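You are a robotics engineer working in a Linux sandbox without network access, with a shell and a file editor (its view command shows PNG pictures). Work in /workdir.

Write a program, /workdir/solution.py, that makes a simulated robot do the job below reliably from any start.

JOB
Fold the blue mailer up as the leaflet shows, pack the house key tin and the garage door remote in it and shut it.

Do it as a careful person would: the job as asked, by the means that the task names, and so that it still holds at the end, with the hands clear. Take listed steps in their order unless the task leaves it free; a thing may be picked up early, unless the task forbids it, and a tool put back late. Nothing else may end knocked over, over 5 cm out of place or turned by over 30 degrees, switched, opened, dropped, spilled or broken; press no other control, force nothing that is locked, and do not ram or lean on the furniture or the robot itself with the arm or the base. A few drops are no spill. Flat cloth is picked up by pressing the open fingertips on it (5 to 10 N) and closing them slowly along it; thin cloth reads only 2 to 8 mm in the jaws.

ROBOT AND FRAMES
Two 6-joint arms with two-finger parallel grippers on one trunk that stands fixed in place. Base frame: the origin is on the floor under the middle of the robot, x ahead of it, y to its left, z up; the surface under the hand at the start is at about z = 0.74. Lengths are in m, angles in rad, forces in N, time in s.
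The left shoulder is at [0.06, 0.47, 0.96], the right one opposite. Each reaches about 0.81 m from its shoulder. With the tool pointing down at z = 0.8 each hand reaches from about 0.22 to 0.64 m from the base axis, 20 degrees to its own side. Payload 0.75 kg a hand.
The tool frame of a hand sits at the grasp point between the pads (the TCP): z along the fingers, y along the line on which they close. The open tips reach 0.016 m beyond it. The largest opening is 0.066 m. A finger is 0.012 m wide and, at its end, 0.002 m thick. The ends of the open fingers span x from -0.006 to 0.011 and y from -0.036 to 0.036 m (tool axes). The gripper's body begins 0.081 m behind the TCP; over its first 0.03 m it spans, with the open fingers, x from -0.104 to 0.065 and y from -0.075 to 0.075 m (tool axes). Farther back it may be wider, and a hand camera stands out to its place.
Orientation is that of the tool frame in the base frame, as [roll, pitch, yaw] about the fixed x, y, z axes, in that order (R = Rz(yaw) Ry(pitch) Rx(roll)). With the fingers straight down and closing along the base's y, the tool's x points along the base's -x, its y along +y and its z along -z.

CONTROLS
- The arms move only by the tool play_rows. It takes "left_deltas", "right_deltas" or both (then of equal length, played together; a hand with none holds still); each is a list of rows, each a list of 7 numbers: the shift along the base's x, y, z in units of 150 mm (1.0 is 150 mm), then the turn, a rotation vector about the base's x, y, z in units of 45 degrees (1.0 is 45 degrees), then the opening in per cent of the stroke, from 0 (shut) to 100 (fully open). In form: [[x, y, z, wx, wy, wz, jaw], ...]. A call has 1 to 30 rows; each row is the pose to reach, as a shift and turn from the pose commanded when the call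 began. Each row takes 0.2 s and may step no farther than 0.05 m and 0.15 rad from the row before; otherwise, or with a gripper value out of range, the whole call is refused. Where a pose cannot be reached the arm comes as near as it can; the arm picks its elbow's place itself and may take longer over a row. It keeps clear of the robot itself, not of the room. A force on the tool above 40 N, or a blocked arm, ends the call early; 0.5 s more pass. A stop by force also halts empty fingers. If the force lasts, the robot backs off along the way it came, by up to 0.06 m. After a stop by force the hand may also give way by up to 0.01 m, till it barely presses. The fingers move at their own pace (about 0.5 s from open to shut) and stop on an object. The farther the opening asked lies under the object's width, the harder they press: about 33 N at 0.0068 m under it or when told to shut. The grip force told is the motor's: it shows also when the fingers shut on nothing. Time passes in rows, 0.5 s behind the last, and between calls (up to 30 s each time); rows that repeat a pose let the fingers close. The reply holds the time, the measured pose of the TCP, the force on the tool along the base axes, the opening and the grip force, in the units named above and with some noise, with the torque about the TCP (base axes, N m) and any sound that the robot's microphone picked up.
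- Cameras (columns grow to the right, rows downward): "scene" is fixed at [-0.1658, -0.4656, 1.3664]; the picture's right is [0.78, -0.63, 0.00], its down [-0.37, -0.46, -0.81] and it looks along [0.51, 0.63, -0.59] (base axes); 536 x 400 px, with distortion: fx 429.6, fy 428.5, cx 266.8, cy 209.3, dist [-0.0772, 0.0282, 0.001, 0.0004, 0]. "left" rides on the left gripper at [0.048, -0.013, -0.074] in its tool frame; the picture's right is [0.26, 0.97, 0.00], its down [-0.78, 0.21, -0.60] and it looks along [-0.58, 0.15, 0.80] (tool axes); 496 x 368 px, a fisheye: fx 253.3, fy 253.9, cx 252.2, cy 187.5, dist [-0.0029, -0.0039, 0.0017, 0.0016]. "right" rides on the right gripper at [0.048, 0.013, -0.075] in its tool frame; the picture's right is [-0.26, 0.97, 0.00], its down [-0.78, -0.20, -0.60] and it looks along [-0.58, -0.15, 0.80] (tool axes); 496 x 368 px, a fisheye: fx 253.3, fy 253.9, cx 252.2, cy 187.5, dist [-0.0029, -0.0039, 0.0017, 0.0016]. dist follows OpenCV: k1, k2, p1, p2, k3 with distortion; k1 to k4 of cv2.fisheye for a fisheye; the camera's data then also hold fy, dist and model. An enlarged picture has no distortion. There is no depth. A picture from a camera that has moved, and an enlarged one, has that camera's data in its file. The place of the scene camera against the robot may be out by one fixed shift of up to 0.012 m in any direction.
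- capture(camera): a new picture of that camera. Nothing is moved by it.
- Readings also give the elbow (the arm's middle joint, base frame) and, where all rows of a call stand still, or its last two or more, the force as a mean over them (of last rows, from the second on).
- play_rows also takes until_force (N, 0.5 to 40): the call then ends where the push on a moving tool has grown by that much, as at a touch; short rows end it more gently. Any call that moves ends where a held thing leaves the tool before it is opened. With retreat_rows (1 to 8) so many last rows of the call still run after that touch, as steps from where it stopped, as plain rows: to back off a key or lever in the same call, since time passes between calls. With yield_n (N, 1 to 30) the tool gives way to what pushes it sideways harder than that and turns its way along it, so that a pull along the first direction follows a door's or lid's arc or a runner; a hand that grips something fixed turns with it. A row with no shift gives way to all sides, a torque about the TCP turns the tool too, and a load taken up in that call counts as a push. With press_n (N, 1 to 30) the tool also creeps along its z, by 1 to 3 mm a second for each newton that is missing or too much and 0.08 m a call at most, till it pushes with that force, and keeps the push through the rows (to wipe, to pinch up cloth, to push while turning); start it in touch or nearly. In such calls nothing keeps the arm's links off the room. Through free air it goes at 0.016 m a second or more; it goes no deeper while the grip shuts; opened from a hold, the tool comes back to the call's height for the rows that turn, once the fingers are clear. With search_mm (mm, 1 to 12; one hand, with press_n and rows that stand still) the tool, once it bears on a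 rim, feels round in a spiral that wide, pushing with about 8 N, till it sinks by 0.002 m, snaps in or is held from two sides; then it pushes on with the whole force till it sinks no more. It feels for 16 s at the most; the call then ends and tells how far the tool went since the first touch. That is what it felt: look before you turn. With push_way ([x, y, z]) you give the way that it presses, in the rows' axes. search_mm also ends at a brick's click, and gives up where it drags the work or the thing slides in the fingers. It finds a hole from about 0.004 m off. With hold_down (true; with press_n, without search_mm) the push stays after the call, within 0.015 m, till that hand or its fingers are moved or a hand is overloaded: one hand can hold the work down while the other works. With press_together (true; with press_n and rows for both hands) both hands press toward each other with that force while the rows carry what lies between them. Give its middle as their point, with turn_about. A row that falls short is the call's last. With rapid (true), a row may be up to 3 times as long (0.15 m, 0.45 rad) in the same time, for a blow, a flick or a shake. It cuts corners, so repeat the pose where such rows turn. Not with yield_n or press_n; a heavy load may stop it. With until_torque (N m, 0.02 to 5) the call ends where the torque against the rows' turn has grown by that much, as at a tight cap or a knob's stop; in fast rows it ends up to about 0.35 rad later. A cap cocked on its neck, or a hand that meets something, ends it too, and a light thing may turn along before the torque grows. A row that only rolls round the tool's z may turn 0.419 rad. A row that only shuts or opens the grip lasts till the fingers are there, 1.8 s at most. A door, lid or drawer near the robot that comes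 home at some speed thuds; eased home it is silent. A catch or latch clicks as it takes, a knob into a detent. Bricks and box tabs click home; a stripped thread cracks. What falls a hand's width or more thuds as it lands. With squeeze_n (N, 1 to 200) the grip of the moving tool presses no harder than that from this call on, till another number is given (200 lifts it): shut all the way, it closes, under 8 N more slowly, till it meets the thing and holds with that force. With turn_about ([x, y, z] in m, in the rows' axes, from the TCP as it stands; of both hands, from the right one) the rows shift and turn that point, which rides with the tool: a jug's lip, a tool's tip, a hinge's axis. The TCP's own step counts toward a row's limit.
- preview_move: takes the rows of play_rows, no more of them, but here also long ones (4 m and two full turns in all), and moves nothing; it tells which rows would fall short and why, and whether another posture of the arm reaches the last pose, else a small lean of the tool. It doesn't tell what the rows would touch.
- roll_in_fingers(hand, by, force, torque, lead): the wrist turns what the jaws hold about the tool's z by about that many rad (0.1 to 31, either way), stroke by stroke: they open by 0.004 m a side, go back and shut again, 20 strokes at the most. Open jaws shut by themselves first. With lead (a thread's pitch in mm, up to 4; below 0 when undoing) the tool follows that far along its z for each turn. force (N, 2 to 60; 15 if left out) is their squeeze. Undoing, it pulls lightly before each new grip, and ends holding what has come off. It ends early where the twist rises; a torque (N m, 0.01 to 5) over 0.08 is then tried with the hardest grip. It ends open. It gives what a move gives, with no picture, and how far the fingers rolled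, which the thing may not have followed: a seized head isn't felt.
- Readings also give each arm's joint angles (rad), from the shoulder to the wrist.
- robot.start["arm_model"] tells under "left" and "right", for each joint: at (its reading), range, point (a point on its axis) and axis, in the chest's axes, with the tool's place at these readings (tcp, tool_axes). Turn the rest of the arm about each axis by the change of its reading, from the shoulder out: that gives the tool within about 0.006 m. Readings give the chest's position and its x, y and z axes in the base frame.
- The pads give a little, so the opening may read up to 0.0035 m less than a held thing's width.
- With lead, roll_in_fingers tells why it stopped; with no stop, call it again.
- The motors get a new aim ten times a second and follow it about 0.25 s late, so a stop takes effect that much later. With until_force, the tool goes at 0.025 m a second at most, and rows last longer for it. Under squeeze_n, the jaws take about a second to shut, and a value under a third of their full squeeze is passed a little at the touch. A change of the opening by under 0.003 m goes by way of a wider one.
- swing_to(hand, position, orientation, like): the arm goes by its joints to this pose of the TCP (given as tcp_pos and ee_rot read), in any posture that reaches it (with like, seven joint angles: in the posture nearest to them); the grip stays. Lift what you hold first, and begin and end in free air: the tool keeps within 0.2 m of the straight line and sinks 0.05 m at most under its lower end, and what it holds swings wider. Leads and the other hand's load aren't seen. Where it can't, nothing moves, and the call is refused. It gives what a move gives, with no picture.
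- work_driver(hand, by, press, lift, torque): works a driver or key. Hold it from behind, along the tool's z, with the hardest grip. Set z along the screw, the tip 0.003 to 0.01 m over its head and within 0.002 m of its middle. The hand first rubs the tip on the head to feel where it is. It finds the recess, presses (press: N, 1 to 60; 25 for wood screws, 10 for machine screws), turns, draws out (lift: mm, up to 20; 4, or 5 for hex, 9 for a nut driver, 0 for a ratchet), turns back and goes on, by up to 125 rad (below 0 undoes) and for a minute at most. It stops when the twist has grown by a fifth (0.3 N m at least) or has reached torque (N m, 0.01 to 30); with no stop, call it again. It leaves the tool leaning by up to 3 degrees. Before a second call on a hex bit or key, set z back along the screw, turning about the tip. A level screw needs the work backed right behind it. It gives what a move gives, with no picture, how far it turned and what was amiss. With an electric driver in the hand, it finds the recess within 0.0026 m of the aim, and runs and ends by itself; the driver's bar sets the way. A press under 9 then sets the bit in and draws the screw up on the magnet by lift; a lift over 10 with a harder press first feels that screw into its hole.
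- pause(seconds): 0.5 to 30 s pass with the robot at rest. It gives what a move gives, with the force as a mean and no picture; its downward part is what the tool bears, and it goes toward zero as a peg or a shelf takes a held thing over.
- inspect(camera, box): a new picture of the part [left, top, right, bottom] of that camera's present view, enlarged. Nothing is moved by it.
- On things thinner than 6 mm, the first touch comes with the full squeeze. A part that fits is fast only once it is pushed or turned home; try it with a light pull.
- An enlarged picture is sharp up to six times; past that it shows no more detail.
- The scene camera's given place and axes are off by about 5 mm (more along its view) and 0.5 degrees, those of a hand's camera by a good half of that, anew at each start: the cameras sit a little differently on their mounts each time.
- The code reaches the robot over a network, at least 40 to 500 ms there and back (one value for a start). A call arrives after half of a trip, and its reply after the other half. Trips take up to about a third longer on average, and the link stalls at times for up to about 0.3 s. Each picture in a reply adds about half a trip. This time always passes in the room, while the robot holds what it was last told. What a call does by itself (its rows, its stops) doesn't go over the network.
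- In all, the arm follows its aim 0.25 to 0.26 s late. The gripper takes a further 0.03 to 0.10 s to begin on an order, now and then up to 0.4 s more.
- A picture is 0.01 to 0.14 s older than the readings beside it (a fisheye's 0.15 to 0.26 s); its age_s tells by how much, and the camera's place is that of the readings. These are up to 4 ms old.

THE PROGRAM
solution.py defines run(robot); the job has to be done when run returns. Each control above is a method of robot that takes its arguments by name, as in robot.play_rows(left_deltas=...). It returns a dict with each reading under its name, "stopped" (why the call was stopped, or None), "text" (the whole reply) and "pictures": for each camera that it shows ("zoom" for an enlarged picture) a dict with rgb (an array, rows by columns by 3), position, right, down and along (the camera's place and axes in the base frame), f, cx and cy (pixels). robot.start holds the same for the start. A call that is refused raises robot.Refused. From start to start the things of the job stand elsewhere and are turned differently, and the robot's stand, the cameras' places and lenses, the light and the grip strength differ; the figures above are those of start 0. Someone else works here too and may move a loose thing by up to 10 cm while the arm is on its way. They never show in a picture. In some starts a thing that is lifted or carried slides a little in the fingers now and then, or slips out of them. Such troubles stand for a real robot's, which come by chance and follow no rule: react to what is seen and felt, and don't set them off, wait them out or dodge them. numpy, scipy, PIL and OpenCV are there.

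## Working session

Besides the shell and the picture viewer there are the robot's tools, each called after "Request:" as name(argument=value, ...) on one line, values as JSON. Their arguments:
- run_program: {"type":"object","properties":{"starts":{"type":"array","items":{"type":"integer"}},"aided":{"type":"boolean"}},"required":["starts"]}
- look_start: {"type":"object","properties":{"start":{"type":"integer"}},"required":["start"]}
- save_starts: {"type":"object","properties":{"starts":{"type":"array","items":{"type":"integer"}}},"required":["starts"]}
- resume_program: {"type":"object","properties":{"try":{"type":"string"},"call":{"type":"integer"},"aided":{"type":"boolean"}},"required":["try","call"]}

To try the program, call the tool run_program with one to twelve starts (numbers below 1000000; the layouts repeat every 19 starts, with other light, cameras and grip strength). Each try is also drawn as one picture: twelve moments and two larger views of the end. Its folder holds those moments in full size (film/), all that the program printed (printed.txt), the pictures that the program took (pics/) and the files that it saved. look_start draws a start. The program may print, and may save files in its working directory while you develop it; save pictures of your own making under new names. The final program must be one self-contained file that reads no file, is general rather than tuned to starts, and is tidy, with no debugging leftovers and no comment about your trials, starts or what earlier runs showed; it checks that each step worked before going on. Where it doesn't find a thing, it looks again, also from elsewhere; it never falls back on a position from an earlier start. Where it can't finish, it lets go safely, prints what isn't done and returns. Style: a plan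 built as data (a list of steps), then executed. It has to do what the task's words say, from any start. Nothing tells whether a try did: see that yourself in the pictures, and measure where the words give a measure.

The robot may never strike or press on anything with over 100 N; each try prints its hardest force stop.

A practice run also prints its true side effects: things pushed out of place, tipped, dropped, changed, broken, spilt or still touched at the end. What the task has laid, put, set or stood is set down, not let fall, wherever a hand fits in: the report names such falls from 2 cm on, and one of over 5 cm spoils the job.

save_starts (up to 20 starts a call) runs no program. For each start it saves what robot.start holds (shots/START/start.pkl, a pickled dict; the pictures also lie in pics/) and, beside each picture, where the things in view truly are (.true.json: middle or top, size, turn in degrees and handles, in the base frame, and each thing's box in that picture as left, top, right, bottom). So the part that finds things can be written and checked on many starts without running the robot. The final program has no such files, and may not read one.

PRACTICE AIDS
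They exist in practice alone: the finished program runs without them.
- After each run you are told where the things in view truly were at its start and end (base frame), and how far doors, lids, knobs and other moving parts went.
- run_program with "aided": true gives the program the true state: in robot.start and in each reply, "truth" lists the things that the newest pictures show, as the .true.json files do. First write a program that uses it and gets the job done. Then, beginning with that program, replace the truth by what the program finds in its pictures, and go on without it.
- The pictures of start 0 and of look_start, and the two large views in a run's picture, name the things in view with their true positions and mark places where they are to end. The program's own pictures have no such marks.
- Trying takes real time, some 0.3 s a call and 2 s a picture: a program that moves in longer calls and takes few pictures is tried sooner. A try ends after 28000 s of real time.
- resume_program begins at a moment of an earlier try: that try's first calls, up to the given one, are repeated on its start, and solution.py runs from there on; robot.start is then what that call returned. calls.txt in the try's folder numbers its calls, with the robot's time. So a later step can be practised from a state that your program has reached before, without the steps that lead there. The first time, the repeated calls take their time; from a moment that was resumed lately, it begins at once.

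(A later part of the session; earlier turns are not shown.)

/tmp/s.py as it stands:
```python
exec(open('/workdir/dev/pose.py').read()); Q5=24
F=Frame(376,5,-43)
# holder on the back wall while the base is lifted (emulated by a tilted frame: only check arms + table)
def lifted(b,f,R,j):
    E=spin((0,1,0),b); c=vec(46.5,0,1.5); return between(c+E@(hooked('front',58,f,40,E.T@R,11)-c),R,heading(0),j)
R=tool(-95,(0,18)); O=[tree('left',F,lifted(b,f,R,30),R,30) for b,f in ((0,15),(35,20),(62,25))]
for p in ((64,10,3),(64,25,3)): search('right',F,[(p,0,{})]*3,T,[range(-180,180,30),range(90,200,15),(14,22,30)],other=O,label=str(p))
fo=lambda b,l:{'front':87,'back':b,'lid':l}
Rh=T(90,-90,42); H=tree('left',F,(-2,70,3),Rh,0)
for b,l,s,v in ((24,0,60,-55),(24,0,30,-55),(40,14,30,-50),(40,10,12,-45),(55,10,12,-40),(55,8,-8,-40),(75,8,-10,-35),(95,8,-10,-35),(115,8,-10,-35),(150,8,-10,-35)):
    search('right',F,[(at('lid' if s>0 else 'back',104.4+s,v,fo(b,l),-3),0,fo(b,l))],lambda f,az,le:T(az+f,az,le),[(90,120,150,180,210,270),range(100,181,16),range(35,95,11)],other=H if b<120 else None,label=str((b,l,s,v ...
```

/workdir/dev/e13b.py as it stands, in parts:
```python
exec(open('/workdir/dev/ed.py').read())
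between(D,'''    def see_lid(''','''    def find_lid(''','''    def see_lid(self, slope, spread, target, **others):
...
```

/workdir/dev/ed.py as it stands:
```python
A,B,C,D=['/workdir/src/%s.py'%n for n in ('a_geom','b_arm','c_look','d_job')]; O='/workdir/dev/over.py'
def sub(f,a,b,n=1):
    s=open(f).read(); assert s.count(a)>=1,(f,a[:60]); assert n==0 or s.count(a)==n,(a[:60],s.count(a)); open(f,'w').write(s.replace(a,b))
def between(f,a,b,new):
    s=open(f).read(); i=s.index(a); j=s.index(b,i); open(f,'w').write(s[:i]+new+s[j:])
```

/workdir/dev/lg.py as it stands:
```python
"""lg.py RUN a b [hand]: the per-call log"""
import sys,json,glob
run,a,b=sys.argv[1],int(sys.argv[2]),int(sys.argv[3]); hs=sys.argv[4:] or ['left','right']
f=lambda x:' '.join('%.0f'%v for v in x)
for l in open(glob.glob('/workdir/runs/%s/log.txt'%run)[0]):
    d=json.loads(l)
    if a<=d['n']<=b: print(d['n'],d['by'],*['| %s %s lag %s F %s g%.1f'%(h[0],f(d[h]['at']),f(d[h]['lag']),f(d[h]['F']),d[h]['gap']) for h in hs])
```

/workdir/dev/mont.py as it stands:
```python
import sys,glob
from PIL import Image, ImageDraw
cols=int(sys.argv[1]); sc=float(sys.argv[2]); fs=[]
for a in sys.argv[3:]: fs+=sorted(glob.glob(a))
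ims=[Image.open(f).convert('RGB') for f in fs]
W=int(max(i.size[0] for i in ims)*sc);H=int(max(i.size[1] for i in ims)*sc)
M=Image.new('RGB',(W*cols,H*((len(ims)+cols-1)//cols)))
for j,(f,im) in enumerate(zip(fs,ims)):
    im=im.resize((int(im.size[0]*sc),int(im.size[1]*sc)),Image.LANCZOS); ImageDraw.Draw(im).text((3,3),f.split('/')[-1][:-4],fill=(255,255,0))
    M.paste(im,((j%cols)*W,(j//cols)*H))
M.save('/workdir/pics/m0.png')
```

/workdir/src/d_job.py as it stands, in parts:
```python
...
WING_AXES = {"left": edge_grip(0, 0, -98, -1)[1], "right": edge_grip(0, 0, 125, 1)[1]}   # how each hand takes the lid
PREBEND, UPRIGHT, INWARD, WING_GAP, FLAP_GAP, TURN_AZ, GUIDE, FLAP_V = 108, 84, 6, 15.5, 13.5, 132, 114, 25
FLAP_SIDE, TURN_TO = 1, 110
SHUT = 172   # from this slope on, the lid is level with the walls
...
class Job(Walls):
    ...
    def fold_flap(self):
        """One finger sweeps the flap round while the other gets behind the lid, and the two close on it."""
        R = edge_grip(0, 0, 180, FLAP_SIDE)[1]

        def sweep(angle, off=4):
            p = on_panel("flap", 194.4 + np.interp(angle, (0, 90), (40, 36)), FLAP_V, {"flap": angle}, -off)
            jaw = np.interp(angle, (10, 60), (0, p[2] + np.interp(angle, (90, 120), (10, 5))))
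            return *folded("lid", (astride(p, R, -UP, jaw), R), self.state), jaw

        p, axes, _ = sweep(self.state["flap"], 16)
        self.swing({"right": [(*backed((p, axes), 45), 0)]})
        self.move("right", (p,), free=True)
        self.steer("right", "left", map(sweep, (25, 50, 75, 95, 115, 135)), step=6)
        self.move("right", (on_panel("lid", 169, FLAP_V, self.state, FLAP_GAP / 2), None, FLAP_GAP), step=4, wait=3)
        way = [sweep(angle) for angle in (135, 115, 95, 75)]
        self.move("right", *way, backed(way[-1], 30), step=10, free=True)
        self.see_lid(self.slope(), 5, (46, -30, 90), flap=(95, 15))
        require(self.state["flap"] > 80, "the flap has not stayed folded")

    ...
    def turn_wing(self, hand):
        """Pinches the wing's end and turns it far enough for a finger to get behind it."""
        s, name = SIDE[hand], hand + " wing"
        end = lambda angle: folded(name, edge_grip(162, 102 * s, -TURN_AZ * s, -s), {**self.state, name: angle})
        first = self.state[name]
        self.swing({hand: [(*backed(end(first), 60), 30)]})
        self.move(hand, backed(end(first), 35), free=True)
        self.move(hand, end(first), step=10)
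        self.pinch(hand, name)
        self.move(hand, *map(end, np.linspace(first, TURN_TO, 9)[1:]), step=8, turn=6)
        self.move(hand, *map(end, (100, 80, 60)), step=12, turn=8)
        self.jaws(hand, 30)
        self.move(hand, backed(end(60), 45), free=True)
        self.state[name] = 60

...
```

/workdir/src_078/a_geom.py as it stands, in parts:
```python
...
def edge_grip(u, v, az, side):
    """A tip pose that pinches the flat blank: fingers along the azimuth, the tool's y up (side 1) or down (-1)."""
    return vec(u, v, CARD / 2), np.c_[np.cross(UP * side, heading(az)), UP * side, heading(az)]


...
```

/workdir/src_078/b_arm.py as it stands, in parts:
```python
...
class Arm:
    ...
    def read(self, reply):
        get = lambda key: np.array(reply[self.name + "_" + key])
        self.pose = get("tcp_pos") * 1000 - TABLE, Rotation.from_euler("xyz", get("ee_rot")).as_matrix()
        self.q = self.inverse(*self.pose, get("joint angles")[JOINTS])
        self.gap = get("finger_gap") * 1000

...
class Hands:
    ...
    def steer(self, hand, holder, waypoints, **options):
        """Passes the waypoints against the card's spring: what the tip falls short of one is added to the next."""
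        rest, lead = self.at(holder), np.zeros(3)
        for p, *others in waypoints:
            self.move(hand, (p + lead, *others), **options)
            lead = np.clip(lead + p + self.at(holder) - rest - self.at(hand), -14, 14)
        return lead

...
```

```bash
cd /workdir; python3 - <<'E'
exec(open('/workdir/dev/ed.py').read())
sub(D,'edge_grip(0, 0, 180, FLAP_SIDE)','edge_grip(0, 0, FLAP_AZ, 1)')
sub(D,'FLAP_SIDE, TURN_TO = 1, 110','FLAP_AZ, TURN_TO = 135, 110')
E
./mk "TRIES=1"; timeout 280 python3 dev/dry.py 255 2>&1 | sed -n '/== 13/,$p' | cut -c1-190 | head -24; rm -f dev.txt
```

```text
== 13 fold_wings
#283 steer:384 (2 rows)  r.bar/flap=-1@2
#284 steer:384 (3 rows)  r.bar/flap=-1@3 r.wrist/flap=2@3
#285 steer:384 (2 rows)  r.bar/flap=-1@1 r.wrist/flap=-1@2
#286 fold_flap:1319 (5 rows)  r.bar/flap=-1@1 r.wrist/flap=-1@3
#287 fold_flap:1321 (10 rows)  r.bar/flap=-1@3 r.wrist/flap=-0@1
#293 turn_wing:1342 (24 rows)  r q[ 67  46  65 137 -81 -73] q5min 1 
#297 see_lid:1276 (18 rows)  r q[ 44   6  99   8  56 -24] q5min 1 
#315 turn_wing:1342 (24 rows)  l q[ 64  36  85 -50  58 101] q5min 4 
#316 turn_wing:1343 (8 rows)  l q[ 48  21 113 -41   4  48] q5min 4 
#317 turn_wing:1344 (3 rows)  l q[ 48  21 113 -41   4  48] q5min 4 
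#318 turn_wing:1345 (3 rows)  l q[ 48  12 119 -25   7  33] q5min 4 
#319 flip:435 (12 rows)  l q[ 15  -5 122 -90  22  48] q5min 8 
flip [ 15.  -5.   0. 122. -90. -22.  48.]
== 14 tuck
== 15 shut
== 16 square_up
time 797 s, 368 calls
```

```bash
cd /workdir; python3 - <<'E'
exec(open('/workdir/dev/ed.py').read())
sub(D,'edge_grip(162, 102 * s, -TURN_AZ * s, -s)','edge_grip(155, 108 * s, -TURN_AZ * s, -s)')
sub(D,'13.5, 132, 114','13.5, 145, 114')
sub(D,'''        self.steer("right", "left", map(sweep, (25, 50, 75, 95, 115, 135)), step=6)
''','''        self.state["flap"] = 95
        self.steer("right", "left", map(sweep, (25, 50, 75, 95, 115, 135)), step=6)
''')
E
./mk "TRIES=1"; timeout 280 python3 dev/dry.py 255 2>&1 | sed -n '/== 13/,$p' | cut -c1-190 | head -24; rm -f dev.txt
```

```text
== 13 fold_wings
#286 fold_flap:1320 (5 rows)  r.cube/flap=3@3
#287 fold_flap:1322 (10 rows)  r.cube/flap=3@1
flip [ 15.  -5.   0. 122. -90. -22.  48.]
== 14 tuck
== 15 shut
== 16 square_up
time 796 s, 368 calls
```

```bash
cd /workdir; ./mk 'RESUME=("077_start74",13)' "EACH=('raise_lid','fold_flap','turn_wing','clamp_wing','bring_lid_over','push_flap_in','shut')" "ONCE=(13,14,15)" "ENDS=(13,14,15,16)"
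```

```text
(no output)
```

Request:
resume_program(try="077_start74", call=403, aided=true)

```text
start 74: the program ran to its end; ended at 873 s after 229 calls; force stops 0; side effects: none; picture: runs/079_start74/film.png
truly, at the start (base frame, m): blue mailer middle [0.387, 0.031, 0.741], turned -63.0 degrees; house key tin middle [0.507, 0.363, 0.748], turned -81.0 degrees; blue mailer inside top [0.391, 0.032, 0.743], turned -63.0 degrees; garage door remote middle [0.356, -0.316, 0.748], turned 147.0 degrees; blue mailer right front ear middle [0.368, -0.092, 0.741], turned to -0.0 degrees (shut 90.0, open 0.0); blue mailer front wall middle [0.321, -0.004, 0.741], turned to 0.0 degrees (shut 90.0, open 0.0); blue mailer right outer wall middle [0.439, -0.069, 0.741], turned to -0.0 degrees (shut 90.0, open 0.0); blue mailer right wall top middle [0.454, -0.098, 0.741], turned to -0.0 degrees (shut 90.0, open 0.0); blue mailer right inner wall middle [0.468, -0.126, 0.741], turned to -0.0 degrees (shut 90.0, open 0.0); blue mailer left inner wall middle [0.306, 0.187, 0.741], turned to -0.0 degrees (shut 90.0, open 0.0); blue mailer left wall top middle [0.321, 0.159, 0.741], turned to -0.0 degrees (shut 90.0, open 0.0); blue mailer left back ear middle [0.407, 0.153, 0.741], turned to 0.0 degrees (shut 90.0, open 0.0); blue mailer left outer wall middle [0.336, 0.131, 0.741], turned to -0.0 degrees (shut 90.0, open 0.0); blue mailer right back ear middle [0.499, -0.024, 0.741], turned to 0.0 degrees (shut 90.0, open 0.0); blue mailer left lid wing middle [0.477, 0.182, 0.741], turned to 0.0 degrees (shut 90.0, open 0.0); blue mailer left front ear middle [0.276, 0.085, 0.741], turned to -0.0 degrees (shut 90.0, open 0.0)
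truly, at the end (base frame, m): blue mailer middle [0.363, 0.013, 0.741], turned -95.0 degrees; house key tin middle [0.366, 0.005, 0.751], turned -95.0 degrees; blue mailer inside top [0.367, 0.012, 0.743], turned -95.0 degrees; garage door remote middle [0.382, -0.022, 0.767], turned -94.0 degrees; blue mailer right lid wing middle [0.357, -0.06, 0.818], turned to 88.8 degrees (shut 90.0, open 0.0); blue mailer right wall top middle [0.356, -0.067, 0.8], turned to 89.0 degrees (shut 90.0, open 0.0); blue mailer tuck flap middle [0.324, 0.016, 0.858], turned to 62.1 degrees (shut 90.0, open 0.0); blue mailer right outer wall middle [0.356, -0.071, 0.771], turned to 89.5 degrees (shut 90.0, open 0.0); blue mailer right front ear middle [0.328, -0.065, 0.771], turned to 89.3 degrees (shut 90.0, open 0.0); blue mailer lid middle [0.379, 0.011, 0.832], turned to 42.9 degrees (shut 90.0, open 0.0); blue mailer right inner wall middle [0.357, -0.063, 0.771], turned to 90.3 degrees (shut 90.0, open 0.0); blue mailer right back ear middle [0.383, -0.069, 0.769], turned to 89.4 degrees (shut 90.0, open 0.0); blue mailer front wall middle [0.314, 0.017, 0.77], turned to 85.1 degrees (shut 90.0, open 0.0); blue mailer back wall middle [0.409, 0.009, 0.771], turned to 90.2 degrees (shut 90.0, open 0.0); blue mailer left lid wing middle [0.37, 0.08, 0.818], turned to 103.2 degrees (shut 90.0, open 0.0); blue mailer left wall top middle [0.37, 0.093, 0.799], turned to 94.7 degrees (shut 90.0, open 0.0)
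truly, parts that move: blue mailer right front ear turns from 90 (shut) to 0 (open) degrees: -0 at the start, -85.5 to 152.9 on the way, 89.3 at the end; blue mailer front wall turns from 90 (shut) to 0 (open) degrees: 0 at the start, -1.2 to 147.3 on the way, 85.1 at the end; blue mailer right outer wall turns from 90 (shut) to 0 (open) degrees: -0 at the start, -1.1 to 90.6 on the way, 89.5 at the end; blue mailer right wall top turns from 90 (shut) to 0 (open) degrees: -0 at the start, -0 to 89.7 on the way, 89 at the end; blue mailer right inner wall turns from 90 (shut) to 0 (open) degrees: -0 at the start, -0 to 112.1 on the way, 90.3 at the end; blue mailer left inner wall turns from 90 (shut) to 0 (open) degrees: -0 at the start, -0 to 111.6 on the way, 84.5 at the end; blue mailer left wall top turns from 90 (shut) to 0 (open) degrees: -0 at the start, -0 to 94.9 on the way, 94.7 at the end; blue mailer left back ear turns from 90 (shut) to 0 (open) degrees: 0 at the start, -51.2 to 172 on the way, 89.4 at the end
t 873.3
```

```bash
cd /workdir; d=$(ls -d runs/* | tail -1); echo $d; cut -c1-130 $d/dev.txt | head -90
```

```text
runs/079_start74
== 13 fold_wings #404 t627
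#408 v45 settle m0.03 374 13 -9 lid=-62
#410 TRUE raise_lid LI=88 LT=91 LW=0 lid=-60 RI=90 RT=89
#413 v46 raise_lid m0.01 372 13 -9 lid=-61
#417 TRUE raise_lid back=83
#421 TRUE raise_lid LW=20
#424 TRUE raise_lid front=85 LW=-5 lid=12
#426 TRUE raise_lid LW=0 lid=0
#435 v47 raise_lid m0.01 374 15 -10 lid=1
#441 TRUE fold_flap flap=22
#443 TRUE fold_flap flap=35 lid=4
#445 TRUE fold_flap flap=74
#447 TRUE fold_flap flap=96
#449 TRUE fold_flap flap=113
#451 TRUE fold_flap flap=132 lid=1
   stop #452 stopped in row 5 (right hand): the held thing left the tool; the commanded pose is now the measured one
#453 TRUE fold_flap flap=155
#455 TRUE fold_flap flap=160
#457 TRUE fold_flap flap=89
#461 v48 fold_flap m0.01 375 13 -10 flap=87 lid=0
#470 TRUE turn_wing LW=16 RW=76
#472 TRUE turn_wing LW=2 lid=-2 RW=59
#474 TRUE turn_wing RW=42
#479 v49 fold_wings m0.01 374 13 -10 RW=56(41) lid=-1
#485 TRUE clamp_wing RW=52
#487 TRUE clamp_wing RW=66
#489 TRUE clamp_wing RW=79
#491 TRUE clamp_wing RW=96
#493 TRUE clamp_wing RW=107
#495 TRUE clamp_wing RW=122
#497 TRUE clamp_wing RW=134
#499 TRUE clamp_wing flap=85 RW=154
#512 TRUE turn_wing LW=82 lid=11 RW=162
   stop #513 stopped in row 5 (right hand): the held thing left the tool; the commanded pose is now the measured one
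#514 TRUE turn_wing LW=95 lid=-5 RW=152
#516 TRUE turn_wing LW=62
#518 TRUE turn_wing LW=49
#530 TRUE clamp_wing LW=56
#532 TRUE clamp_wing LW=67
#534 TRUE clamp_wing LW=80 lid=-10
#536 TRUE clamp_wing LW=94
#538 TRUE clamp_wing LW=107
#540 TRUE clamp_wing LW=119
#542 TRUE clamp_wing LW=133
#544 TRUE clamp_wing LW=154 lid=-4
#550 v50 fold_wings m0.01 371 14 -9 back=83 RW=94 lid=-6
#551 TRUE end13 RW=94
== 14 tuck #552 t772
#554 TRUE bring_lid_over LW=159 lid=39
#556 v51 bring_lid_over m0.02 362 13 -6(-4) lid=40 flap=86
#562 TRUE push_flap_in flap=93
#566 TRUE push_flap_in flap=97
#568 TRUE push_flap_in flap=104 lid=53
#570 TRUE push_flap_in LW=162 lid=58
#572 TRUE push_flap_in back=86 LW=168
#574 TRUE push_flap_in flap=89
#577 v52 tuck m0.01 360 12 -5 lid=54(59) flap=103(89) LW=156(168)
#577 v53 tuck m0.01 360 12 -5 lid=59 flap=89 LW=156(168)
#580 TRUE bring_lid_over LW=172 lid=63
#582 v54 bring_lid_over m0.01 368 12 -3 lid=46(63) flap=93 LW=156(172)
#590 TRUE push_flap_in flap=97
#592 TRUE push_flap_in flap=115
#594 TRUE push_flap_in flap=120
#598 TRUE push_flap_in flap=117 LI=84 LT=95
#600 TRUE push_flap_in flap=98
#603 v55 tuck m0.01 376 12(9) -4 lid=59(64) LW=156(172)
#603 v56 tuck m0.02 376 12(9) -4 lid=31(64) flap=67(98) LW=156(172)
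   edge shows True
#604 TRUE end14 
== 15 shut #605 t828
#613 TRUE shut back=89 flap=88 lid=60
#615 TRUE shut flap=86 LW=103 lid=67
#617 TRUE shut flap=41 lid=85 RW=89
#620 TRUE shut flap=62 lid=44
#623 v57 is_shut m0.06 365 11 -5 lid=42 flap=90(62)
#623 v58 is_shut m0.00 365 11 -5 lid=42 flap=62
!! Trouble('the lid does not stay shut') [('shut', 1479), ('require', 776)]
#624 TRUE fail15 
```

```bash
cd /workdir; d=runs/079_start74; python3 dev/mont.py 3 0.62 $d/z554* $d/z566* $d/z568* $d/z570* $d/z572* $d/z574*; python3 dev/lg.py 079_start74 552 574 | cut -c1-140
```

```text
552 f | l 59 46 116 lag 1 1 -1 F -1 0 3 g15.5 | r 17 -145 234 lag 0 0 2 F 2 2 -2 g65.8
553 bring_lid_over | l 13 47 92 lag 1 2 1 F 3 1 0 g15.8 | r 16 -144 235 lag -0 1 4 F 2 2 -1 g65.8
555 bring_lid_over | l 13 47 92 lag 1 2 1 F 3 0 0 g15.8 | r 16 -144 235 lag -0 1 4 F 2 2 -1 g65.8
557 push_flap_in | l 24 47 92 lag 0 2 2 F 3 -1 0 g15.8 | r -48 29 155 lag -1 -3 -6 F -3 -8 -1 g0.0
559 push_flap_in | l 24 47 92 lag 0 2 2 F 4 0 -0 g15.8 | r -46 32 133 lag 0 0 2 F 1 2 2 g0.0
561 push_flap_in | l 24 47 92 lag 0 2 2 F 1 -1 -0 g15.8 | r -34 30 112 lag 0 -2 -2 F 1 2 3 g0.0
563 push_flap_in | l 24 47 93 lag 0 2 2 F 2 -0 -0 g15.7 | r -33 31 111 lag 0 -3 -5 F -2 -6 0 g0.0
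565 push_flap_in | l 24 47 93 lag 0 2 2 F 3 -0 1 g15.7 | r -30 36 112 lag -3 1 -0 F -3 -6 1 g0.0
567 push_flap_in | l 16 47 84 lag 1 1 3 F 3 -1 -0 g16.0 | r -38 32 85 lag -4 0 -1 F -0 2 3 g0.0
569 push_flap_in | l 14 47 81 lag 1 1 4 F 2 0 6 g15.9 | r -40 31 78 lag -3 -1 -2 F -1 2 2 g0.0
571 push_flap_in | l 12 46 79 lag 1 1 8 F -1 2 8 g14.9 | r -46 30 70 lag -5 -1 -3 F -0 1 2 g0.0
573 push_flap_in | l 12 46 79 lag 1 1 8 F -0 1 10 g14.9 | r -63 20 133 lag -3 -2 -7 F 1 2 -2 g0.0
```

View /workdir/pics/m0.png

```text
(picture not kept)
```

```bash
cd /workdir; for r in 077 075 073 072; do echo $r $(grep -h -B3 "edge shows True" runs/${r}_start*/dev.txt | grep " tuck m" | awk '{print}' | grep -o "lid=[0-9]*\(([0-9]*)\)\?" | tr '\n' ' '); done; grep -h -B3 "edge shows" runs/077_start74/dev.txt | cut -c1-110
```

```text
077 lid=69 lid=69 lid=70 lid=70 lid=68 lid=47(69) lid=70 lid=70 lid=69 lid=69 lid=68 lid=40(70) lid=68 lid=69 lid=67 lid=67 lid=69 lid=68 lid=66 lid=66 lid=67 lid=67 lid=64 lid=41(69)
075 lid=66 lid=66 lid=67 lid=67 lid=67 lid=68 lid=69 lid=69 lid=69 lid=41(72) lid=70 lid=70
073 lid=67 lid=68 lid=65 lid=38(66) lid=70 lid=69 lid=67 lid=67 lid=67 lid=66 lid=68 lid=68 lid=70 lid=69 lid=66 lid=66 lid=64 lid=63 lid=69 lid=69 lid=68 lid=68 lid=69 lid=69 lid=70 lid=72 lid=70 lid=67
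072 lid=68 lid=41(72) lid=66 lid=50(67) lid=70(75) lid=70 lid=65 lid=65 lid=67 lid=46(70) lid=67 lid=66 lid=66 lid=68 lid=68 lid=69 lid=68 lid=37(68) lid=68 lid=68 lid=67 lid=67
#475 v50 bring_lid_over m0.01 378 11 -6 lid=47
#489 v51 tuck m0.00 390 14 -4 lid=70
#489 v52 tuck m0.00 390 14 -4 lid=70 flap=92
   edge shows True
```

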